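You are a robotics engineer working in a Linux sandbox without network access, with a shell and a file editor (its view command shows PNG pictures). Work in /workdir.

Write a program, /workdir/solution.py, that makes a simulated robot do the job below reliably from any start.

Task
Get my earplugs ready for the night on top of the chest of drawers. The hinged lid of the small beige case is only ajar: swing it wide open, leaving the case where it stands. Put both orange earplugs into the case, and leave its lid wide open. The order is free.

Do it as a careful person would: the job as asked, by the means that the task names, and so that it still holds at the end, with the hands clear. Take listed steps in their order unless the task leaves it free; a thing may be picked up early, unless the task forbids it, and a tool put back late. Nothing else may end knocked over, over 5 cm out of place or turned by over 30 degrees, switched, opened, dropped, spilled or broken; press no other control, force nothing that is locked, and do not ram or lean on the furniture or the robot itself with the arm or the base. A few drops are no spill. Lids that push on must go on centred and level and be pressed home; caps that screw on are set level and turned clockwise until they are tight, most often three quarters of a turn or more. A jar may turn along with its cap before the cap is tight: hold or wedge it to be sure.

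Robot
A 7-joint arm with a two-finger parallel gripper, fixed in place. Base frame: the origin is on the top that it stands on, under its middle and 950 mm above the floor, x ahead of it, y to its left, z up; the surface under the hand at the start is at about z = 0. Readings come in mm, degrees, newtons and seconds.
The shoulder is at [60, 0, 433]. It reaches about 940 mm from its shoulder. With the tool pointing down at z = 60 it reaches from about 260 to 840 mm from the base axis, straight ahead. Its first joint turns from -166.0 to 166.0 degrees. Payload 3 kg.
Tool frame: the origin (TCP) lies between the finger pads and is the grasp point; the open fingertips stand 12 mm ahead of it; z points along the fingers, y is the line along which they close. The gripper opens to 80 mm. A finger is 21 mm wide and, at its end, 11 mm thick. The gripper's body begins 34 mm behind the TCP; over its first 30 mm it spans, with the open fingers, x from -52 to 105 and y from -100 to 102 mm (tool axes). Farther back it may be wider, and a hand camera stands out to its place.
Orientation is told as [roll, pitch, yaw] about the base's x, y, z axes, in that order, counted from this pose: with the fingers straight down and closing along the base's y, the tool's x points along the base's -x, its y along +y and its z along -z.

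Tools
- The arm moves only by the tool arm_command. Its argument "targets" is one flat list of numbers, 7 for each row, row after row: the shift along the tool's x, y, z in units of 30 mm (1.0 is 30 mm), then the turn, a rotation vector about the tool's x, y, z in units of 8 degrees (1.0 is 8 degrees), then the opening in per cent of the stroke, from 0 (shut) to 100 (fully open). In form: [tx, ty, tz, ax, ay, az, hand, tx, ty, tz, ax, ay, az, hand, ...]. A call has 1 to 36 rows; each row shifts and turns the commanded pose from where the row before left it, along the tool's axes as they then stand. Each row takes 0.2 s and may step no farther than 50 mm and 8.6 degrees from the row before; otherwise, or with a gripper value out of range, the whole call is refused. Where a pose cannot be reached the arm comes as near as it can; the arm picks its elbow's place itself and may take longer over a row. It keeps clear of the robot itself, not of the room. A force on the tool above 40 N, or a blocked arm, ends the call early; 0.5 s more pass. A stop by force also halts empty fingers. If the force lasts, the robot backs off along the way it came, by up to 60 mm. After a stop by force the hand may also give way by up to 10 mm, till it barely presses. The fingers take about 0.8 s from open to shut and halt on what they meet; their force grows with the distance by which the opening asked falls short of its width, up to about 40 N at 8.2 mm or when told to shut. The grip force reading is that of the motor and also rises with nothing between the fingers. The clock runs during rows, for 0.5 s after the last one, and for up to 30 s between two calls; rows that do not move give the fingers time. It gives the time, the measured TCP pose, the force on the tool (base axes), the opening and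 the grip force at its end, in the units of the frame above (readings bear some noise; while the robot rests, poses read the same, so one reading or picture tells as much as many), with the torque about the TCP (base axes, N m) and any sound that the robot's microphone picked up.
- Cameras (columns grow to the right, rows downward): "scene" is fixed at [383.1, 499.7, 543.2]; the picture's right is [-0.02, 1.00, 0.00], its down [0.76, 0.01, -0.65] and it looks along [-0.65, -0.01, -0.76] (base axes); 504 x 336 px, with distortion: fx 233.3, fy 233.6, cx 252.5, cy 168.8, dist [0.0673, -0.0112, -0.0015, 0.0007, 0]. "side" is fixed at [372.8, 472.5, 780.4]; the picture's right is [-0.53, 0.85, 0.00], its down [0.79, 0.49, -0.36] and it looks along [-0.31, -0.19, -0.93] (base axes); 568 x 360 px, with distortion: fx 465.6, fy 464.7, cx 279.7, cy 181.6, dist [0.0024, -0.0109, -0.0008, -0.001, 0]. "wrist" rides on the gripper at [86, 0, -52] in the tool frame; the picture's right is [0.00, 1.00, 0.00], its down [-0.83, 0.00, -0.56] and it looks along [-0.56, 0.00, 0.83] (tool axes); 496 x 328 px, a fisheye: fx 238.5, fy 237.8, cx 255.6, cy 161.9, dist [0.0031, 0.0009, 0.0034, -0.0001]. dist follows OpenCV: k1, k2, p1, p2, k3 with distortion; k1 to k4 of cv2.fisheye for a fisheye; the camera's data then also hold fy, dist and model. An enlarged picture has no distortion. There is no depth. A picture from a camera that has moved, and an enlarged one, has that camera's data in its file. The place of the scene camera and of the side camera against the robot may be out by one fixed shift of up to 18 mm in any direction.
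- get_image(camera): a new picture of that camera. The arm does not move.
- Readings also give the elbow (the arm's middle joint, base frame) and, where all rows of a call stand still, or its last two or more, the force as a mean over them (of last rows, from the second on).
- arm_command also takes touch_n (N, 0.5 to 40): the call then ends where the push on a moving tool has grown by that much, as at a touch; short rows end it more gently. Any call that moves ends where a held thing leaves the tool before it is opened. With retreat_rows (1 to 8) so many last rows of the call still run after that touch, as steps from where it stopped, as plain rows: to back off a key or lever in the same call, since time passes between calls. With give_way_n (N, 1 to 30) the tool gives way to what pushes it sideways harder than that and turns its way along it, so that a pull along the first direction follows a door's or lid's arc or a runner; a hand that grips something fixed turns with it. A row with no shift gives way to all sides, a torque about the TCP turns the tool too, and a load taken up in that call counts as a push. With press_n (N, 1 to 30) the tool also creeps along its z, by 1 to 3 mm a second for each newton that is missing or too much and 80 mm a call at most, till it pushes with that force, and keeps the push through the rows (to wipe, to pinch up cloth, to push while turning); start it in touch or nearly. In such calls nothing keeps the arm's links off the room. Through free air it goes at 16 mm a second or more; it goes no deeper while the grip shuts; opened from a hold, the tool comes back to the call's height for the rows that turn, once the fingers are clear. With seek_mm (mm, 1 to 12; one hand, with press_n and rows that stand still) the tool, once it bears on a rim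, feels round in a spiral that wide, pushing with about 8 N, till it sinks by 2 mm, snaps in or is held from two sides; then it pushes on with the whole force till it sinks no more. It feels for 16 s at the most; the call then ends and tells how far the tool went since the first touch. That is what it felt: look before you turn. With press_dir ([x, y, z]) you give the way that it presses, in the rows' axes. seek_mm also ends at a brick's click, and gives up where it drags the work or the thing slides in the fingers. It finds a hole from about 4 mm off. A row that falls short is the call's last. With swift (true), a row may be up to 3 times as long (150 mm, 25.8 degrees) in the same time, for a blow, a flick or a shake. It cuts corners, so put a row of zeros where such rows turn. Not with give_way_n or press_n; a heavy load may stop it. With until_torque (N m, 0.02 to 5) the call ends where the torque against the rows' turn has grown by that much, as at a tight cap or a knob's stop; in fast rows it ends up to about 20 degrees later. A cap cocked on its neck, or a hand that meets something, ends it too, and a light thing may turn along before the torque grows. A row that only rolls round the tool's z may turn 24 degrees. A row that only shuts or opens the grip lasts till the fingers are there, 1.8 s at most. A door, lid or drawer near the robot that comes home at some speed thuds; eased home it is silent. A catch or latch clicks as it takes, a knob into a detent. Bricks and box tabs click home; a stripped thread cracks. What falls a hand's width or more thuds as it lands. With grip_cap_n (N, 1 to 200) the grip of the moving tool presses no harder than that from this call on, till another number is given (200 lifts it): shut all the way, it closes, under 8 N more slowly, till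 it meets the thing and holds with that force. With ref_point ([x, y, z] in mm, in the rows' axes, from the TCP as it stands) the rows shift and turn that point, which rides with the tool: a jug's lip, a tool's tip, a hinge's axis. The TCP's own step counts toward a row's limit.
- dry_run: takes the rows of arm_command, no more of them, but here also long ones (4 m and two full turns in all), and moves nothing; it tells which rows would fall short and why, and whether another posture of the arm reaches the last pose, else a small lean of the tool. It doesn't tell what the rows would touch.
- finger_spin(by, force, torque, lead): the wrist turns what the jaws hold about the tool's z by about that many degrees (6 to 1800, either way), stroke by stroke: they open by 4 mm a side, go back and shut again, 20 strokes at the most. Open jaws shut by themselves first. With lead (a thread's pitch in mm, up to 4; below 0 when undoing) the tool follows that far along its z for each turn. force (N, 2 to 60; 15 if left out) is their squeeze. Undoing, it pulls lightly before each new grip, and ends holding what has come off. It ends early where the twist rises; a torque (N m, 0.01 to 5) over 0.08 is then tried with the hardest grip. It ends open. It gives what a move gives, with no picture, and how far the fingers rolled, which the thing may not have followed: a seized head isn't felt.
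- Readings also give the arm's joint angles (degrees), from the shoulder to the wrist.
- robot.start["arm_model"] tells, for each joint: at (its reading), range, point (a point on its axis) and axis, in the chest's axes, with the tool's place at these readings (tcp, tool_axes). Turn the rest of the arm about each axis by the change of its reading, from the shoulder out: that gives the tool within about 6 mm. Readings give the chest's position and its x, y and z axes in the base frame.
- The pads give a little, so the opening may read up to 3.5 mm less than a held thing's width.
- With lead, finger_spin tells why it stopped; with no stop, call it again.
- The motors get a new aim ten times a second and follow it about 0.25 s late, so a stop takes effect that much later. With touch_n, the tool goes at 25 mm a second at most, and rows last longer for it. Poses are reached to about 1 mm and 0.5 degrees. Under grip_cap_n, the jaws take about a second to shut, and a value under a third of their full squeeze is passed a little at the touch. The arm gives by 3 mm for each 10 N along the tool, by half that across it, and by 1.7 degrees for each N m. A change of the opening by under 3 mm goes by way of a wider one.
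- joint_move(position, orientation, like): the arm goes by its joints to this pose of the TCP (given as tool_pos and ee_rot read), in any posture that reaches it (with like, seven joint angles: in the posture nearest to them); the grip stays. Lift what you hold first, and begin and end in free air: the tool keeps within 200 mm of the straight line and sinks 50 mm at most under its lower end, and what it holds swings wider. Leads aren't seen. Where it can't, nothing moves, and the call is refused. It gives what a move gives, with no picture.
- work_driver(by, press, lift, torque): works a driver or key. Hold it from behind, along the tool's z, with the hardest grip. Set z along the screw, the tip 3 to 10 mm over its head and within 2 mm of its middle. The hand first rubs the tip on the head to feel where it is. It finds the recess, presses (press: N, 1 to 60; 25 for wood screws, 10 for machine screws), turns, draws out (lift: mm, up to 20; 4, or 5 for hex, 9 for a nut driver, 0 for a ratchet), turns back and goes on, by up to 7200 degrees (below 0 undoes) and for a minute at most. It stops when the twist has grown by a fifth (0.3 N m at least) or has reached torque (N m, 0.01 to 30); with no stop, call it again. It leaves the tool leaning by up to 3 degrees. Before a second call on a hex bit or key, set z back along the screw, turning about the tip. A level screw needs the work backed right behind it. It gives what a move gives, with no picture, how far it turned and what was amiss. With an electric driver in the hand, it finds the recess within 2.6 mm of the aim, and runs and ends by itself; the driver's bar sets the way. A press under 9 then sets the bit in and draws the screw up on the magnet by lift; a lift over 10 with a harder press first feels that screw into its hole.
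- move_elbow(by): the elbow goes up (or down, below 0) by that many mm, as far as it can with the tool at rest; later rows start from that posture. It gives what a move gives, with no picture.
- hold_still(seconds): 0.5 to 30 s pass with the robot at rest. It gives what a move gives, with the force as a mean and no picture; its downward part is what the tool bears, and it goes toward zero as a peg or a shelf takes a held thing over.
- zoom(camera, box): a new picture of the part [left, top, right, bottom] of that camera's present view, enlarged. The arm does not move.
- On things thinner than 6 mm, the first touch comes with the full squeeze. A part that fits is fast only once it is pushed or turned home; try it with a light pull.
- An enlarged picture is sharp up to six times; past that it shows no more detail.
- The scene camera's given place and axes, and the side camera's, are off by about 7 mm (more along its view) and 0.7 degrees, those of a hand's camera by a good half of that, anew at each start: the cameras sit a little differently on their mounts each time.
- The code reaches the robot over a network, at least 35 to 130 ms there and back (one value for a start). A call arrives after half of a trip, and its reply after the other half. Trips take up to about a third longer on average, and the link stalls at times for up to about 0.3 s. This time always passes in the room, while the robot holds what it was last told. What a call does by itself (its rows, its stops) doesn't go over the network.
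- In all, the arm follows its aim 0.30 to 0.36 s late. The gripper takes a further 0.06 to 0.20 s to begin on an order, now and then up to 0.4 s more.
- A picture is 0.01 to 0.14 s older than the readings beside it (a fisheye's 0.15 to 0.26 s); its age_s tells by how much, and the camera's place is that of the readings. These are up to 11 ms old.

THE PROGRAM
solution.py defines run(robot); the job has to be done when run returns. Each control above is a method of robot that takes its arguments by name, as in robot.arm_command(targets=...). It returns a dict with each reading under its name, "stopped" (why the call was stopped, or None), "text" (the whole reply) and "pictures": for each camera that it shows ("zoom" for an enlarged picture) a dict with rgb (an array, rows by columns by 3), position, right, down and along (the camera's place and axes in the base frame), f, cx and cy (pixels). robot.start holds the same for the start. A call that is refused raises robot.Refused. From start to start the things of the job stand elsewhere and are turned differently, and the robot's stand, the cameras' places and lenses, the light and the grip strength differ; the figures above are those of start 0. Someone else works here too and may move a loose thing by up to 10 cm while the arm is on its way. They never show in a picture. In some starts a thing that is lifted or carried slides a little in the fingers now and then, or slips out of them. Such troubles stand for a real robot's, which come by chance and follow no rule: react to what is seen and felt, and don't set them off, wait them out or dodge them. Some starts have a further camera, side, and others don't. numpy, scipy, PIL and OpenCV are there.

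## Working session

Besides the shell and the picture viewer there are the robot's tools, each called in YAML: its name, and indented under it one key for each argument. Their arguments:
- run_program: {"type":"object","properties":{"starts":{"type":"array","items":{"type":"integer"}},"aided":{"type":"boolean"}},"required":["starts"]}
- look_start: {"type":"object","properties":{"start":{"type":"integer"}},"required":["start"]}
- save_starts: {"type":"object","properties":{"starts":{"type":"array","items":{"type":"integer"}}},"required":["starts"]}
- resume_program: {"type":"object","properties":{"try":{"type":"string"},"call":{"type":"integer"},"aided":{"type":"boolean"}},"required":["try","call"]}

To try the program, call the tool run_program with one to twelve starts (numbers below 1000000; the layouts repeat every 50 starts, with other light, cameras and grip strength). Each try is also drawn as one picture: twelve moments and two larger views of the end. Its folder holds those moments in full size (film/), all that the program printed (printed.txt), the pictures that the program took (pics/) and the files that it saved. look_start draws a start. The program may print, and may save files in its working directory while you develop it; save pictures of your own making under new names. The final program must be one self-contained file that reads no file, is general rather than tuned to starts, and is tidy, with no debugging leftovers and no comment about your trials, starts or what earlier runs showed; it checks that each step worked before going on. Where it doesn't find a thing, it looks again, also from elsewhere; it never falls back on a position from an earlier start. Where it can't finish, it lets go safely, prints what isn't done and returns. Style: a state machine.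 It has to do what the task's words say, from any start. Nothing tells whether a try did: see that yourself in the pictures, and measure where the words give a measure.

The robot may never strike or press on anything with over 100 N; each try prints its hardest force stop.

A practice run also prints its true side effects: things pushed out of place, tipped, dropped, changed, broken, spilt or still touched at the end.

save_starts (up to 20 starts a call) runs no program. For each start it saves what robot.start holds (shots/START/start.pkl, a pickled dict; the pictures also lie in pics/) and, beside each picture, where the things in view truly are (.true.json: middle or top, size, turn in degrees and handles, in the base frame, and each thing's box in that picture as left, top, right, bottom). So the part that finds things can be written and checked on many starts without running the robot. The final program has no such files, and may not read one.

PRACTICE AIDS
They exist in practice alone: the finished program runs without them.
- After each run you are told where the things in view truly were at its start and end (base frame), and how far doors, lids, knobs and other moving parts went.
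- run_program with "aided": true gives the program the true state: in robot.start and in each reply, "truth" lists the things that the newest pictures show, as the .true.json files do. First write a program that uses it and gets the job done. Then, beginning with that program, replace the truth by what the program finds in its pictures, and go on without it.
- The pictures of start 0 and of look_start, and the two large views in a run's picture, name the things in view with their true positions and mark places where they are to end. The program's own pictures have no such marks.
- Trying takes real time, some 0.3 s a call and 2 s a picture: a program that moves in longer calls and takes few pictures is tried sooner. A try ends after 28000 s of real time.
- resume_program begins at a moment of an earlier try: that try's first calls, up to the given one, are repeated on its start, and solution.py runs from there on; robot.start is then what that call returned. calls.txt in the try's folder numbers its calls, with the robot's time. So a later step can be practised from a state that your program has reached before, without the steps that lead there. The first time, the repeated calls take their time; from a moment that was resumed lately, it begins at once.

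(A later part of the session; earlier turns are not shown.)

run_program:
  starts: [1017,2018,3020,4021,5022,6024,7025,8027,9028,10030,11031,12032]

```text
start 1017: the program ran to its end; ended at 263 s after 129 calls; force stops 0; side effects: none; picture: runs/031_start1017/film.png
truly, at the start (base frame, mm): earplug case lid middle [364.0, 412.0, 28.0], turned to 29.6 degrees (shut 0.0, open 115.0); orange earplug middle [198.0, 481.0, 4.0], turned 135.0 degrees; beige earplug case middle [367.0, 415.0, 8.0], turned 133.0 degrees; orange earplug middle [311.0, 453.0, 4.0], turned 135.0 degrees; black usb charger middle [474.0, 389.0, 13.0], turned -135.0 degrees
truly, at the end (base frame, mm): earplug case lid middle [342.0, 390.0, 33.0], turned to 114.1 degrees (shut 0.0, open 115.0); orange earplug middle [366.0, 419.0, 9.0], turned 96.0 degrees; beige earplug case middle [365.0, 413.0, 8.0], turned 134.0 degrees; orange earplug middle [362.0, 401.0, 9.0], turned 58.0 degrees; black usb charger middle [474.0, 389.0, 13.0], turned -135.0 degrees
truly, parts that move: earplug case lid turns from 0 (shut) to 115 (open) degrees: 29.6 at the start, 29.2 to 114.1 on the way, 114.1 at the end; top chest drawer slides from 0 (shut) to 343 (open) mm: 0 at the start, 0 to 0 on the way, 0 at the end
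Done: both earplugs lie in the case and its lid is wide open.
F V V V S i L i L i c P h D i c P h D i c W
areas [0.97, 1.86] stops 0 travelfail 0

start 2018: the program ran to its end; ended at 198 s after 92 calls; force stops 0; side effects: none; picture: runs/031_start2018/film.png
truly, at the start (base frame, mm): earplug case lid middle [385.0, 375.0, 28.0], turned to 29.6 degrees (shut 0.0, open 115.0); orange earplug middle [198.0, 481.0, 4.0], turned 135.0 degrees; beige earplug case middle [383.0, 379.0, 8.0], turned -153.0 degrees; orange earplug middle [311.0, 453.0, 4.0], turned 135.0 degrees; black usb charger middle [474.0, 389.0, 13.0], turned -135.0 degrees
truly, at the end (base frame, mm): earplug case lid middle [397.0, 348.0, 33.0], turned to 114.1 degrees (shut 0.0, open 115.0); orange earplug middle [385.0, 367.0, 9.0], turned -72.0 degrees; beige earplug case middle [382.0, 377.0, 8.0], turned -153.0 degrees; orange earplug middle [386.0, 389.0, 9.0], turned -81.0 degrees; black usb charger middle [474.0, 389.0, 13.0], turned -135.0 degrees
truly, parts that move: earplug case lid turns from 0 (shut) to 115 (open) degrees: 29.6 at the start, 29.2 to 114.1 on the way, 114.1 at the end; top chest drawer slides from 0 (shut) to 343 (open) mm: 0 at the start, 0 to 0 on the way, 0 at the end; second chest drawer slides from 0 (shut) to 343 (open) mm: 0 at the start, 0 to 0 on the way, 0 at the end
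Done: both earplugs lie in the case and its lid is wide open.
F V S i L i c P h D i c P h D i c W
areas [0.97, 1.85] stops 0 travelfail 0

start 3020: the program ran to its end; ended at 236 s after 106 calls; force stops 0; side effects: none; picture: runs/031_start3020/film.png
truly, at the start (base frame, mm): earplug case lid middle [210.0, 370.0, 28.0], turned to 29.6 degrees (shut 0.0, open 115.0); orange earplug middle [163.0, 445.0, 4.0], turned 135.0 degrees; beige earplug case middle [206.0, 370.0, 8.0], turned -93.0 degrees; orange earplug middle [276.0, 417.0, 4.0], turned 135.0 degrees; black usb charger middle [438.0, 354.0, 13.0], turned -135.0 degrees
truly, at the end (base frame, mm): earplug case lid middle [240.0, 371.0, 33.0], turned to 115.0 degrees (shut 0.0, open 115.0); orange earplug middle [215.0, 373.0, 9.0], turned 179.0 degrees; beige earplug case middle [207.0, 373.0, 8.0], turned -93.0 degrees; orange earplug middle [201.0, 374.0, 9.0], turned 168.0 degrees; black usb charger middle [438.0, 354.0, 13.0], turned -135.0 degrees
truly, parts that move: earplug case lid turns from 0 (shut) to 115 (open) degrees: 29.6 at the start, 29.4 to 115 on the way, 115 at the end; top chest drawer slides from 0 (shut) to 343 (open) mm: 0 at the start, 0 to 0 on the way, 0 at the end; second chest drawer slides from 0 (shut) to 343 (open) mm: 0 at the start, 0 to 0 on the way, 0 at the end
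Done: both earplugs lie in the case and its lid is wide open.
F V S i L i L i c P h D i c P h D i c W
areas [0.99, 1.97] stops 0 travelfail 0

start 4021: the program ran to its end; ended at 242 s after 109 calls; force stops 0; side effects: none; picture: runs/031_start4021/film.png
truly, at the start (base frame, mm): earplug case lid middle [369.0, -482.0, 178.0], turned to 29.6 degrees (shut 0.0, open 115.0); orange earplug middle [226.0, -368.0, 154.0], turned -135.0 degrees; beige earplug case middle [371.0, -479.0, 158.0], turned 149.0 degrees; orange earplug middle [255.0, -255.0, 154.0], turned -135.0 degrees; black usb charger middle [318.0, -92.0, 163.0], turned -45.0 degrees
truly, at the end (base frame, mm): earplug case lid middle [356.0, -509.0, 183.0], turned to 115.0 degrees (shut 0.0, open 115.0); orange earplug middle [369.0, -491.0, 159.0], turned 57.0 degrees; beige earplug case middle [373.0, -481.0, 158.0], turned 149.0 degrees; orange earplug middle [383.0, -479.0, 159.0], turned -146.0 degrees; black usb charger middle [318.0, -92.0, 163.0], turned -45.0 degrees
truly, parts that move: earplug case lid turns from 0 (shut) to 115 (open) degrees: 29.6 at the start, 29.5 to 115 on the way, 115 at the end; top chest drawer slides from 0 (shut) to 343 (open) mm: 0 at the start, 0 to 0 on the way, 0 at the end; second chest drawer slides from 0 (shut) to 343 (open) mm: 0 at the start, 0 to 0 on the way, 0 at the end
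Done: both earplugs lie in the case and its lid is wide open.
F V S i L i L i c P h D i c P h D i c W
areas [0.99, 1.87] stops 0 travelfail 0

start 5022: the program did not end by itself; ended at 159 s after 66 calls; force stops 0; side effects: earplug is still touched; picture: runs/031_start5022/film.png
truly, at the start (base frame, mm): earplug case lid middle [305.0, -308.0, 178.0], turned to 29.6 degrees (shut 0.0, open 115.0); orange earplug middle [226.0, -368.0, 154.0], turned -135.0 degrees; beige earplug case middle [303.0, -311.0, 158.0], turned -41.0 degrees; orange earplug middle [255.0, -255.0, 154.0], turned -135.0 degrees; black usb charger middle [318.0, -92.0, 163.0], turned -45.0 degrees
truly, at the end (base frame, mm): earplug case lid middle [323.0, -284.0, 183.0], turned to 115.0 degrees (shut 0.0, open 115.0); orange earplug middle [226.0, -368.0, 154.0], turned -135.0 degrees; beige earplug case middle [301.0, -308.0, 158.0], turned -42.0 degrees; orange earplug middle [255.0, -253.0, 210.0], turned -135.0 degrees; black usb charger middle [318.0, -92.0, 163.0], turned -45.0 degrees; top chest drawer middle [463.0, -386.0, 10.0], slid to 0.0 (shut 0.0, open 343.0)
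truly, parts that move: earplug case lid turns from 0 (shut) to 115 (open) degrees: 29.6 at the start, 29.4 to 115 on the way, 115 at the end; top chest drawer slides from 0 (shut) to 343 (open) mm: 0 at the start, 0 to 0 on the way, 0 at the end; second chest drawer slides from 0 (shut) to 343 (open) mm: 0 at the start, 0 to 0 on the way, 0 at the end

start 6024: the program ran to its end; ended at 260 s after 115 calls; force stops 0; side effects: none; picture: runs/031_start6024/film.png
truly, at the start (base frame, mm): earplug case lid middle [244.0, 364.0, 28.0], turned to 29.6 degrees (shut 0.0, open 115.0); orange earplug middle [198.0, 481.0, 4.0], turned 135.0 degrees; beige earplug case middle [246.0, 368.0, 8.0], turned 146.0 degrees; orange earplug middle [311.0, 453.0, 4.0], turned 135.0 degrees; face cloth middle [2.0, 113.0, 3.0]
truly, at the end (base frame, mm): earplug case lid middle [227.0, 339.0, 33.0], turned to 113.1 degrees (shut 0.0, open 115.0); orange earplug middle [245.0, 368.0, 9.0], turned 57.0 degrees; beige earplug case middle [245.0, 367.0, 8.0], turned 147.0 degrees; orange earplug middle [246.0, 378.0, 9.0], turned 58.0 degrees; black usb charger middle [474.0, 389.0, 13.0], turned -135.0 degrees
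truly, parts that move: earplug case lid turns from 0 (shut) to 115 (open) degrees: 29.6 at the start, 29.5 to 113.1 on the way, 113.1 at the end; top chest drawer slides from 0 (shut) to 343 (open) mm: 0 at the start, 0 to 0 on the way, 0 at the end
Done: both earplugs lie in the case and its lid is wide open.
F V S i L i L i c P h D i c P h D i c W
areas [0.89, 1.88] stops 0 travelfail 0

start 7025: the program ran to its end; ended at 205 s after 93 calls; force stops 0; side effects: none; picture: runs/031_start7025/film.png
truly, at the start (base frame, mm): earplug case lid middle [517.0, -355.0, 178.0], turned to 29.6 degrees (shut 0.0, open 115.0); orange earplug middle [226.0, -368.0, 154.0], turned -135.0 degrees; beige earplug case middle [514.0, -359.0, 158.0], turned -40.0 degrees; orange earplug middle [255.0, -255.0, 154.0], turned -135.0 degrees; black usb charger middle [318.0, -92.0, 163.0], turned -45.0 degrees
truly, at the end (base frame, mm): earplug case lid middle [535.0, -332.0, 183.0], turned to 115.0 degrees (shut 0.0, open 115.0); orange earplug middle [522.0, -354.0, 159.0], turned 71.0 degrees; beige earplug case middle [514.0, -358.0, 158.0], turned -40.0 degrees; orange earplug middle [506.0, -362.0, 159.0], turned -133.0 degrees; black usb charger middle [318.0, -92.0, 163.0], turned -45.0 degrees
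truly, parts that move: earplug case lid turns from 0 (shut) to 115 (open) degrees: 29.6 at the start, 29.1 to 115 on the way, 115 at the end
Done: both earplugs lie in the case and its lid is wide open.
F V S i L i c P h D i c P h D i c W
areas [0.86, 1.91] stops 0 travelfail 0

start 8027: the program ran to its end; ended at 233 s after 106 calls; force stops 0; side effects: none; picture: runs/031_start8027/film.png
truly, at the start (base frame, mm): earplug case lid middle [421.0, -460.0, 178.0], turned to 29.6 degrees (shut 0.0, open 115.0); orange earplug middle [226.0, -368.0, 154.0], turned -135.0 degrees; beige earplug case middle [423.0, -457.0, 158.0], turned 152.0 degrees; orange earplug middle [255.0, -255.0, 154.0], turned -135.0 degrees; black usb charger middle [318.0, -92.0, 163.0], turned -45.0 degrees
truly, at the end (base frame, mm): earplug case lid middle [407.0, -487.0, 183.0], turned to 115.0 degrees (shut 0.0, open 115.0); orange earplug middle [428.0, -450.0, 159.0], turned -116.0 degrees; beige earplug case middle [422.0, -458.0, 158.0], turned 153.0 degrees; orange earplug middle [419.0, -467.0, 159.0], turned 54.0 degrees; black usb charger middle [318.0, -92.0, 163.0], turned -45.0 degrees
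truly, parts that move: earplug case lid turns from 0 (shut) to 115 (open) degrees: 29.6 at the start, 29.4 to 115 on the way, 115 at the end; top chest drawer slides from 0 (shut) to 343 (open) mm: 0 at the start, 0 to 0 on the way, 0 at the end; second chest drawer slides from 0 (shut) to 343 (open) mm: 0 at the start, 0 to 0 on the way, 0 at the end
Done: both earplugs lie in the case and its lid is wide open.
F V S i L i L i c P h D i c P h D i c W
areas [0.89, 1.82] stops 0 travelfail 0

start 9028: the program ran to its end; ended at 259 s after 116 calls; force stops 1, the hardest at 40 N; side effects: none; picture: runs/031_start9028/film.png
truly, at the start (base frame, mm): earplug case lid middle [308.0, -396.0, 178.0], turned to 29.6 degrees (shut 0.0, open 115.0); orange earplug middle [226.0, -368.0, 154.0], turned -135.0 degrees; beige earplug case middle [311.0, -400.0, 158.0], turned 40.0 degrees; orange earplug middle [255.0, -255.0, 154.0], turned -135.0 degrees; black usb charger middle [318.0, -92.0, 163.0], turned -45.0 degrees
truly, at the end (base frame, mm): earplug case lid middle [290.0, -374.0, 183.0], turned to 112.8 degrees (shut 0.0, open 115.0); orange earplug middle [320.0, -399.0, 159.0], turned -13.0 degrees; beige earplug case middle [311.0, -399.0, 158.0], turned 40.0 degrees; orange earplug middle [309.0, -401.0, 159.0], turned 22.0 degrees; black usb charger middle [318.0, -92.0, 163.0], turned -45.0 degrees
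truly, parts that move: earplug case lid turns from 0 (shut) to 115 (open) degrees: 29.6 at the start, 29.6 to 112.8 on the way, 112.8 at the end; top chest drawer slides from 0 (shut) to 343 (open) mm: 0 at the start, 0 to 0 on the way, 0 at the end
Done: both earplugs lie in the case and its lid is wide open.
F V S i L i L i c P h D i c P h D i c W
areas [0.97, 2.13] stops 1 travelfail 0

start 10030: the program ran to its end; ended at 228 s after 103 calls; force stops 0; side effects: none; picture: runs/031_start10030/film.png
truly, at the start (base frame, mm): earplug case lid middle [466.0, 63.0, 178.0], turned to 29.6 degrees (shut 0.0, open 115.0); orange earplug middle [420.0, -100.0, 154.0], turned -90.0 degrees; beige earplug case middle [467.0, 59.0, 158.0], turned 10.0 degrees; orange earplug middle [360.0, 0.0, 154.0], turned -90.0 degrees; black usb charger middle [290.0, 160.0, 163.0], turned 0.0 degrees
truly, at the end (base frame, mm): earplug case lid middle [459.0, 93.0, 183.0], turned to 115.0 degrees (shut 0.0, open 115.0); orange earplug middle [467.0, 52.0, 159.0], turned 117.0 degrees; beige earplug case middle [465.0, 61.0, 158.0], turned 10.0 degrees; orange earplug middle [466.0, 70.0, 159.0], turned 83.0 degrees; black usb charger middle [290.0, 160.0, 163.0], turned 0.0 degrees
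truly, parts that move: earplug case lid turns from 0 (shut) to 115 (open) degrees: 29.6 at the start, 29.4 to 115 on the way, 115 at the end; top chest drawer slides from 0 (shut) to 343 (open) mm: 0 at the start, 0 to 0 on the way, 0 at the end; second chest drawer slides from 0 (shut) to 343 (open) mm: 0 at the start, 0 to 0 on the way, 0 at the end
Done: both earplugs lie in the case and its lid is wide open.
F V S i L i L i c P h D i c P h D i c W
areas [0.92, 1.91] stops 0 travelfail 0

start 11031: the program ran to its end; ended at 248 s after 110 calls; force stops 0; side effects: none; picture: runs/031_start11031/film.png
truly, at the start (base frame, mm): earplug case lid middle [401.0, -477.0, 178.0], turned to 29.6 degrees (shut 0.0, open 115.0); orange earplug middle [226.0, -368.0, 154.0], turned -135.0 degrees; beige earplug case middle [405.0, -476.0, 158.0], turned 107.0 degrees; orange earplug middle [255.0, -255.0, 154.0], turned -135.0 degrees; black usb charger middle [318.0, -92.0, 163.0], turned -45.0 degrees; face cloth middle [594.0, -564.0, 153.0]; top chest drawer middle [463.0, -386.0, 10.0], slid to 0.0 (shut 0.0, open 343.0)
truly, at the end (base frame, mm): earplug case lid middle [369.0, -486.0, 183.0], turned to 115.0 degrees (shut 0.0, open 115.0); orange earplug middle [400.0, -473.0, 159.0], turned -144.0 degrees; beige earplug case middle [401.0, -477.0, 158.0], turned 107.0 degrees; orange earplug middle [409.0, -470.0, 159.0], turned -155.0 degrees; black usb charger middle [318.0, -92.0, 163.0], turned -45.0 degrees
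truly, parts that move: earplug case lid turns from 0 (shut) to 115 (open) degrees: 29.6 at the start, 29.2 to 115 on the way, 115 at the end; top chest drawer slides from 0 (shut) to 343 (open) mm: 0 at the start, 0 to 0 on the way, 0 at the end; second chest drawer slides from 0 (shut) to 343 (open) mm: 0 at the start, 0 to 0 on the way, 0 at the end
Done: both earplugs lie in the case and its lid is wide open.
F V S i L i L i c P h D i c P h D i c W
areas [0.98, 2.14] stops 0 travelfail 0

start 12032: the program ran to its end; ended at 241 s after 111 calls; force stops 0; side effects: none; picture: runs/031_start12032/film.png
truly, at the start (base frame, mm): earplug case lid middle [347.0, 214.0, 28.0], turned to 29.6 degrees (shut 0.0, open 115.0); orange earplug middle [163.0, 445.0, 4.0], turned 135.0 degrees; beige earplug case middle [344.0, 216.0, 8.0], turned -135.0 degrees; orange earplug middle [276.0, 417.0, 4.0], turned 135.0 degrees; black usb charger middle [438.0, 354.0, 13.0], turned -135.0 degrees
truly, at the end (base frame, mm): earplug case lid middle [366.0, 193.0, 33.0], turned to 114.8 degrees (shut 0.0, open 115.0); orange earplug middle [338.0, 222.0, 9.0], turned 123.0 degrees; beige earplug case middle [342.0, 216.0, 8.0], turned -134.0 degrees; orange earplug middle [342.0, 204.0, 9.0], turned -46.0 degrees; black usb charger middle [438.0, 354.0, 13.0], turned -135.0 degrees
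truly, parts that move: earplug case lid turns from 0 (shut) to 115 (open) degrees: 29.6 at the start, 29.2 to 115 on the way, 114.8 at the end
Done: both earplugs lie in the case and its lid is wide open.
F V S i L i L i c P h D i c P h D i c W
areas [0.89, 1.83] stops 0 travelfail 0
```

```bash
cd /workdir; ls; ls runs | tail -20; ls runs/031_start5022; cat runs/031_start5022/printed.txt | tail -20; tail -8 runs/031_start5022/calls.txt; wc -l src/*.py
```

```text
a.txt
ana_ik.py
b.txt
body.py
build.sh
colstat.py
dev.py
devbuild.sh
exp_head.py
kin0.py
lg.sh
lib0.py
mont.py
ortho.py
pics
runs
shots
show.py
solution.py
src
start0
t_cal.py
t_cal2.py
t_cal3.py
t_carry.py
t_case.py
t_chest.py
t_col.py
t_dbg.py
t_dbg2.py
t_dims.py
t_hand.py
t_pinch.py
t_plan.py
t_push.py
t_scoop.py
t_search.py
t_touch.py
t_touch2.py
tab.py
trace.py
v
030_start109
030_start111
030_start112
030_start113
030_start114
030_start115
030_start116
030_start119
031_start10030
031_start1017
031_start11031
031_start12032
031_start2018
031_start3020
031_start4021
031_start5022
031_start6024
031_start7025
031_start8027
031_start9028
calls.txt
film
film.png
pics
printed.txt
solution.py
59 144.8 s zoom
60 148.5 s arm_command
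61 150.7 s arm_command
62 152.1 s arm_command
63 155.2 s arm_command
64 157.6 s arm_command
65 158.7 s hold_still
66 158.8 s zoom
  159 src/00_head.py
  106 src/10_kin.py
  142 src/20_cam.py
   97 src/22_calib.py
  145 src/24_case.py
  100 src/26_plug.py
   61 src/28_search.py
  191 src/40_plan.py
   30 src/42_views.py
  150 src/44_lid.py
  129 src/46_carry.py
   64 src/50_arm.py
   68 src/60_sight.py
  334 src/70_job.py
 1776 total
```

```bash
cd /workdir; cat src/00_head.py src/10_kin.py src/20_cam.py
```

```text
"""Open the earplug case on the chest of drawers and put both earplugs into it.

The job is a state machine (class Job). It rests on three parts:
  Sight    finds the chest, the wall, the case and the plugs, and calibrates the wrist camera;
  Planner  chooses hand poses and arm postures that keep clear of the wall and the things;
  Arm      drives the robot along the planned poses.
Lengths are in mm, angles in radians unless they pass through rad().
"""
from dataclasses import dataclass, replace
from itertools import combinations, product

import cv2
import numpy as np
from scipy.optimize import least_squares
from scipy.spatial import cKDTree
from scipy.spatial.transform import Rotation

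rad = np.radians
UP = np.array([0.0, 0.0, 1.0])
DOWN_POSE = np.diag([-1.0, 1.0, -1.0])   # tool axes at roll = pitch = yaw = 0
TIP = 12.0                               # fingertips ahead of the TCP
PAD = 4.0                                # the pads' middle ahead of the TCP
STROKE = 80.0
REACH = 780.0                            # from the base axis, with the fingers down
CAMERA_PLACE = np.array([86.0, 0.0, -52.0])
CAMERA_TILT = rad(34)                    # of its view from the fingers' direction

CHEST_LENGTH, CHEST_DEPTH = 790.0, 450.0
WALL_GAP = 10.0                          # between the chest's back edge and the wall

# The case's frame: x along the hinge, y toward the hinge, z up from the top it stands on.
TRAY = np.array([26.2, 20.4, 15.3])      # half length, half width, height
CAVITY = np.array([20.6, 15.3])          # half length, half width
HINGE = np.array([0.0, 21.0, 15.0])
TRAY_BOX = np.array([[0, 0, TRAY[2] / 2], [*TRAY[:2], TRAY[2] / 2]])      # boxes are (centre, half size)
LID_BOX = np.array([[0, -21.1, 3.5], [26.8, 20.7, 3.0]])                  # from the hinge, turning with the lid
TAB_BOX = np.array([[0, -42.5, -2.0], [6.0, 1.0, 5.5]])                   # the latch at the lid's free edge
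LID_STOP = rad(115)
PLUG_LENGTH, PLUG_RADIUS = 24.0, 4.0
PLUG_AREA = 120.0                        # of its outline from the side
SPOT = 0.4                               # spacing of the grids on which plugs are measured
HOVER = 58.0                             # above a pick or a drop, for the last look


class Trouble(Exception):
    """A step cannot be done; the message says why."""


# ---------------------------------------------------------------- geometry

def turn(axis, angle):
    return Rotation.from_rotvec(np.asarray(axis, float) * np.asarray(angle)[..., None]).as_matrix()


def heading(angle):
    return np.stack([np.cos(angle), np.sin(angle), np.zeros_like(angle)], -1)


def wrap(angle):
    return (angle + np.pi) % (2 * np.pi) - np.pi


def norm(v):
    return np.linalg.norm(v, axis=-1)


def tool_axes(yaw, lean=0.0, toward=0.0):
    """Fingers down at this yaw, then the wrist leant by `lean` toward the bearing `toward`."""
    return turn(heading(toward + np.pi / 2), lean) @ turn(UP, yaw) @ DOWN_POSE


def grid(*axes):
    return np.stack(np.meshgrid(*axes, indexing="ij"), -1).reshape(-1, len(axes)).astype(float)


def in_batches(function, count, size=500):
    """Call a function on runs of indices and join the arrays that it gives."""
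    parts = [function(k) for k in np.array_split(np.arange(count), 1 + count // size)]
    return [np.concatenate(arrays) for arrays in zip(*parts)]


def box_distance(points, centre, half, radius=0.0):
    """Signed distance from points to a box with rounded edges."""
    d = np.abs(points - centre) - half + radius
    return norm(np.maximum(d, 0)) + np.minimum(d.max(-1), 0) - radius


@dataclass
class Pose:
    """The TCP and the tool's axes, or arrays of them: paths, and batches of paths."""
    p: np.ndarray
    R: np.ndarray

    @classmethod
    def of(cls, reading):
        R = Rotation.from_euler("xyz", reading["ee_rot"], degrees=True).as_matrix() @ DOWN_POSE
        return cls(np.array(reading["tool_pos"], float), R)

    def __getitem__(self, index):
        return Pose(self.p[index], self.R[index])

    def __len__(self):
        return len(self.p)

    def moved(self, shift):
        return Pose(self.p + shift, self.R)

    def backed(self, distance):
        return self.moved(-distance * self.R[:, 2])

    def gap_to(self, other):
        return norm(other.p - self.p), Rotation.from_matrix(self.R.T @ other.R).magnitude()

    def steps_to(self, other, step, angle):
        """Evenly spaced poses up to and including `other`."""
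        rotvec = Rotation.from_matrix(self.R.T @ other.R).as_rotvec()
        count = max(1, int(np.ceil(max(norm(other.p - self.p) / step, norm(rotvec) / angle))))
        return [Pose(self.p + (other.p - self.p) * k / count, self.R @ turn(rotvec, k / count))
                for k in range(1, count + 1)]


def stack(poses):
    return Pose(np.array([pose.p for pose in poses]), np.array([pose.R for pose in poses]))


def shifted_paths(R, places):
    """A batch of paths along which each hand keeps its orientation."""
    return Pose(np.stack(places, 1), np.repeat(R[:, None], len(places), 1))


def subdivide(start, way, step, angle):
    poses = [start]
    for pose in way:
        poses += poses[-1].steps_to(pose, step, angle)
    return poses[1:]


@dataclass
class Chest:
    """The chest's top: the middle of its back edge and the bearing from there into the wall."""
    back: np.ndarray
    bearing: float

    @property
    def height(self):
        return self.back[2]

    def point(self, along, out, up=0.0):
        """The point `along` the back edge from its middle and `out` from the wall's side."""
        along, out = np.asarray(along, float)[..., None], np.asarray(out, float)[..., None]
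        return self.back + along * heading(self.bearing - np.pi / 2) - out * heading(self.bearing) + up * UP

    def along(self, points):
        return (points - self.back) @ heading(self.bearing - np.pi / 2)

    def out(self, points):
        return (self.back - points) @ heading(self.bearing)


# ---------------------------------------------------------------- the robot's shape

# Boxes around the hand, in the tool frame: (centre, half size).
HAND_BOXES = np.array([
    [[0, 1, -81], [29.5, 100, 47]],      # body
    [[-37, 0, -75], [15, 25, 30]],       # block opposite the camera
    [[88, 0, -69], [19, 16, 23]],        # camera
    [[48, 0, -85], [28, 8, 37]],         # camera stalk
    [[48, 48, -138], [33, 33, 30]],      # grip on the last link
    [[0, 1.5, -79], [55.5, 107, 56]],    # the body's rounded middle
    [[0, 0, -185], [48, 48, 110]],       # wrist
], float)
HAND_ROUNDING = np.array([0, 0, 0, 0, 26, 55, 46], float)
# Boxes around one finger; y counts outward from the pad.
FINGER_BOXES = np.array([
    [[0, 5.5, 8], [10.5, 5.5, 4]],
    [[0, 6.5, -1], [10.5, 6.5, 5]],
    [[0, 10, -10], [10.5, 10, 4]],
    [[0, 13.5, -24], [10.5, 13.5, 10]],
], float)
# Balls around the links: joint, shift along an axis (index, mm) twice, radius.
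LINK_BALLS = np.array([
    (2, 2, -110, 2, 0, 68), (2, 2, -20, 2, 0, 68), (3, 3, 55, 3, 0, 72), (3, 3, -55, 3, 0, 72),
    (4, 4, -290, 5, 0, 66), (4, 4, -200, 5, 25, 66), (4, 4, -110, 5, 75, 52), (4, 4, 0, 5, 80, 60),
    (4, 4, 0, 5, 0, 62), (6, 6, -155, 6, 0, 54), (6, 6, -90, 6, 0, 54),
])
STAND = np.array([[-17, 45, 50], [188, 175, 50]], float)
POSTS = np.array([[60, 0, 85, 480], [-150, 168, 50, 1100]], float)   # x, y, radius, top
CORNERS = grid([-1, 1], [-1, 1], [-1, 1])


def finger_boxes(opening):
    left = FINGER_BOXES.copy()
    left[:, 0, 1] += opening / 2
    right = left.copy()
    right[:, 0, 1] *= -1
    return np.concatenate([left, right])


def corners_of(boxes):
    return (boxes[:, None, 0] + boxes[:, None, 1] * CORNERS).reshape(-1, 3)


def surface_dots(box, spacing):
    unit = grid(*(np.linspace(-1, 1, 1 + int(np.ceil(2 * half / spacing))) for half in box[1]))
    return box[0] + box[1] * unit[np.abs(unit).max(1) > 0.999]


class Kinematics:
    """The arm's joints. Every method takes a batch of postures (rows of seven angles)."""

    def __init__(self, start):
        model, origin = start["arm_model"], np.array(start["chest position"])
        self.zero = rad(model["at"])
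        self.low, self.high = rad(model["range"]).T
        self.points = np.array(model["point"]) + origin
        self.axes = np.array(model["axis"]) / norm(np.array(model["axis"]))[:, None]
        self.skews = np.cross(np.eye(3), self.axes[:, None])
        self.tcp = np.array(model["tcp"]) + origin
        self.tool = Rotation.from_matrix(np.array(model["tool_axes"]).T).as_matrix()

    def forward(self, q):
        """The TCP, the tool's axes, and a point and the axis of each joint."""
        R, t = np.tile(np.eye(3), (len(q), 1, 1)), np.zeros((len(q), 3))
        points, axes = [], []
        for point, axis, skew, angle in zip(self.points, self.axes, self.skews, (q - self.zero).T):
            points.append(R @ point + t)
            axes.append(R @ axis)
            angle = angle[:, None, None]
            R = R @ (np.eye(3) + np.sin(angle) * skew + (1 - np.cos(angle)) * (skew @ skew))
            t = points[-1] - R @ point
        return R @ self.tcp + t, R @ self.tool, np.stack(points, 1), np.stack(axes, 1)

    def tool_poses(self, q):
        return Pose(*self.forward(q)[:2])

    def solve(self, q, poses, rounds):
        """Go from q to the poses by the least joint motion, as the arm does. Gives q and the miss."""
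        for k in range(rounds + 1):
            tcp, tool, points, axes = self.forward(q)
            miss = np.hstack([(poses.p - tcp) / 1000, Rotation.from_matrix(poses.R @ tool.transpose(0, 2, 1)).as_rotvec()])
            if k == rounds:
                return q, 1000 * norm(miss[:, :3]) + 200 * norm(miss[:, 3:])
            Jt = np.concatenate([np.cross(axes, tcp[:, None] - points) / 1000, axes], 2)
            dq = (Jt @ np.linalg.solve(Jt.transpose(0, 2, 1) @ Jt + 1e-4 * np.eye(6), miss[..., None]))[..., 0]
            q = np.clip(q + dq / np.maximum(1, np.abs(dq).max(1, keepdims=True) / 0.35), self.low, self.high)

    def joint_room(self, q):
        return np.minimum(q - self.low, self.high - q).min(1)

    def link_balls(self, q):
        _, _, points, axes = self.forward(q)
        joint, a, da, b, db, radius = LINK_BALLS.T
        return points[:, joint] + axes[:, a] * da[:, None] + axes[:, b] * db[:, None], radius

    def outline_balls(self, q):
        """Balls that cover the whole robot in one posture, to mask it in pictures."""
        tcp, tool, points, _ = self.forward(q[None])
        links, radii = self.link_balls(q[None])
        hand = tcp + np.vstack([grid([0], [-70, 0, 70], [-15, -80]), [[85, 0, -65]]]) @ tool[0].T
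        trunk = np.vstack([points[0, 0] + grid([0], [0], [-300, -200, -100, 0]), (points[0, 0] + points[0, 2]) / 2])
        stand = STAND[0] + grid([-130, 0, 130], [-120, 0, 120], [35])
        return (np.vstack([links[0], hand, trunk, stand]),
                np.concatenate([radii, [45] * len(hand), [95] * len(trunk), [70] * len(stand)]))


# ---------------------------------------------------------------- pictures

class View:
    """A picture with its camera. `mount` corrects the camera: shift and turn in its own axes."""

    def __init__(self, picture, mount=None):
        self.picture = picture
        self.rgb = picture["rgb"]
        self.size = np.array(self.rgb.shape[1::-1])
        self.focal = np.array([picture["f"], picture.get("fy", picture["f"])])
        self.centre = np.array([picture["cx"], picture["cy"]]) - 0.5     # counted from the first pixel's middle
        self.fisheye = picture.get("model") == "fisheye"
        self.dist = picture.get("dist")
        self.position = np.array(picture["position"], float)
        self.axes = np.column_stack([picture["right"], picture["down"], picture["along"]])
        if mount is not None:
            self.position = self.position + self.axes @ mount[:3]
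            self.axes = self.axes @ turn(mount[3:], 1)

    def project(self, points):
        c = (points - self.position) @ self.axes
        if self.fisheye:
            r = norm(c[..., :2])[..., None] + 1e-9
            theta = np.arctan2(r, c[..., 2:])
            xy = c[..., :2] / r * theta * np.polyval([*self.dist[::-1], 1], theta ** 2)
        else:
            xy = np.clip(c[..., :2] / np.maximum(c[..., 2:], 1e-3), -2, 2)
            if self.dist is not None:
                k1, k2, p1, p2, k3 = self.dist
                r2 = (xy ** 2).sum(-1, keepdims=True)
                xy = xy * (np.polyval([k3, k2, k1, 1], r2) + 2 * (xy @ [p2, p1])[..., None]) + r2 * [p2, p1]
        return self.centre + self.focal * xy

    def rays(self, pixels):
        xy = (np.asarray(pixels, float) - self.centre) / self.focal
        if self.fisheye:
            bent = norm(xy)[..., None] + 1e-9
            theta = bent
            for _ in range(4):
                theta = bent / np.polyval([*self.dist[::-1], 1], theta ** 2)
            xy = xy / bent * np.tan(np.minimum(theta, 1.5))
        rays = xy @ self.axes[:, :2].T + self.axes[:, 2]
        return rays / norm(rays)[..., None]

    def on_plane(self, pixels, height):
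        rays = self.rays(pixels)
        return self.position + rays * (height - self.position[2]) / np.minimum(rays[..., 2:], -1e-3)

    def sees(self, points, margin=3):
        pixels = self.project(points)
        offset = points - self.position
        return ((pixels > margin).all(-1) & (pixels < self.size - 1 - margin).all(-1)
                & (offset @ self.axes[:, 2] > 0.47 * norm(offset)))

    def sample(self, image, points):
        """The image's values at a two-dimensional array of points."""
        pixels = self.project(points).astype(np.float32)
        return cv2.remap(image, pixels[..., 0], pixels[..., 1], cv2.INTER_LINEAR, borderMode=cv2.BORDER_REPLICATE)

    def mask_without(self, balls, radii):
        """1 where the picture shows something other than these balls."""
        mask = np.ones(self.rgb.shape[:2], np.float32)
        depth = (balls - self.position) @ self.axes[:, 2]
        for pixel, d, radius in zip(self.project(balls), depth, radii):
            if d > radius:
                cv2.circle(mask, tuple(int(v) for v in pixel), int(self.focal[0] * radius / d), 0, -1)
        return mask

    def mask_without_hand(self, pose, opening):
        """1 where a wrist picture shows something other than the hand."""
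        mask = np.ones(self.rgb.shape[:2], np.float32)
        slices = [[[0, y, -60], [21, 15, 26]] for y in range(-90, 91, 30)]
        for centre, half in [*finger_boxes(opening), *np.array(slices, float)]:
            pixels = self.project(pose.p + (centre + (half + 3) * CORNERS) @ pose.R.T)
            cv2.fillConvexPoly(mask, cv2.convexHull(pixels.astype(np.int32)), 0)
        return mask


def colour_maps(rgb, blur=0.8):
    """Log brightness, redness (log R/G) and yellowness (log G/B): the last two hardly change in shade."""
    logs = np.log(cv2.GaussianBlur(rgb.astype(np.float32), (0, 0), blur) + 2)
    return logs[..., 1], logs[..., 0] - logs[..., 1], logs[..., 1] - logs[..., 2]


def ramp(value, low, high):
    return np.clip((value - low) / (high - low), 0, 1)


def wood_and_wall(rgb):
    """How much each pixel looks like the oak top, and like the plain grey wall."""
    light, red, yellow = colour_maps(rgb)
    lit = ramp(light, np.log(22), np.log(35))
    wood = ramp(red + yellow, 0.22, 0.32) * ramp(red, 0.03, 0.08) * ramp(red, 0.5, 0.35) * lit
    wall = ramp(red + yellow, 0.2, 0.12) * ramp(red, 0.05, 0.01) * ramp(yellow, -0.03, 0.01) * lit
    rough = cv2.GaussianBlur(np.abs(light - cv2.GaussianBlur(light, (0, 0), 3)), (0, 0), 3)
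    return wood.astype(np.float32), wall.astype(np.float32), (wall * ramp(rough, 0.02, 0.008)).astype(np.float32)


def fit_chest(views, masks, heights, indoors):
    """Place the chest's top so that the pictures show wood inside its long edges and wall behind it.

    `indoors` are points that lie on the room's side of the wall. Gives the chest and the fit's score.
    """
    cell, reach, gap = 12.0, 92, 2
    side = np.arange(-reach, reach + 1) * cell
    length, depth = round(CHEST_LENGTH / cell), round(CHEST_DEPTH / cell)
    images = []
    for view, mask in zip(views, masks):
        wood, grey, plain = wood_and_wall(view.rgb)
        images.append(np.dstack([wood, 1 - wood, grey, plain]) * mask[..., None])
    best = (-np.inf, None)
    for height in heights:
        points = grid(side, side, [height]).reshape(len(side), len(side), 3).transpose(1, 0, 2)
        flats = [(view.sample(image, points) * view.sees(points)[..., None]).astype(np.float32)
                 for view, image in zip(views, images)]
        for bearing in rad(np.arange(0, 360, 3)):
            first = reach + int(np.max(indoors @ heading(bearing)) / cell)
            if first >= len(side) - 10:
                continue
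            # Rows run into the wall, columns along it.
            basis = np.column_stack([heading(bearing - np.pi / 2)[:2], heading(bearing)[:2]])
            warp = np.column_stack([basis, reach - basis @ [reach, reach]])
            edges = area = 0
            for flat in flats:
                turned = cv2.warpAffine(flat, warp, flat.shape[:2], flags=cv2.WARP_INVERSE_MAP | cv2.INTER_LINEAR)
                wood, other, grey, plain = cv2.split(turned)
                back = np.roll(wood, gap, 0) * np.roll(grey, -gap, 0) * (0.3 + np.roll(plain, -4 * gap, 0))
                front = np.roll(wood, -gap, 0) * np.roll(other - plain, gap, 0)
                against = np.roll(wood, -2 * gap, 0) + np.roll(plain, 2 * gap, 0)
                edges = edges + back - 0.7 * against + 0.5 * np.roll(front, depth, 0)
                area = area + wood - 0.5 * other
            score = cv2.blur(edges, (length, 3)) + 0.3 * np.roll(cv2.blur(area, (length, depth)), depth // 2, 0)
            middles = np.stack(np.meshgrid(side, side - CHEST_DEPTH / 2), -1) @ basis.T
            score[(middles[..., 0] < 0) | (norm(middles) > REACH)] = -np.inf
            score[:first] = -np.inf
            row, column = np.unravel_index(score.argmax(), score.shape)
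            if score[row, column] > best[0]:
                middle = basis @ (np.array([column, row]) - reach) * cell
                best = (score[row, column], Chest(np.array([*middle, height]), wrap(bearing)))
    return best[1], best[0]
```

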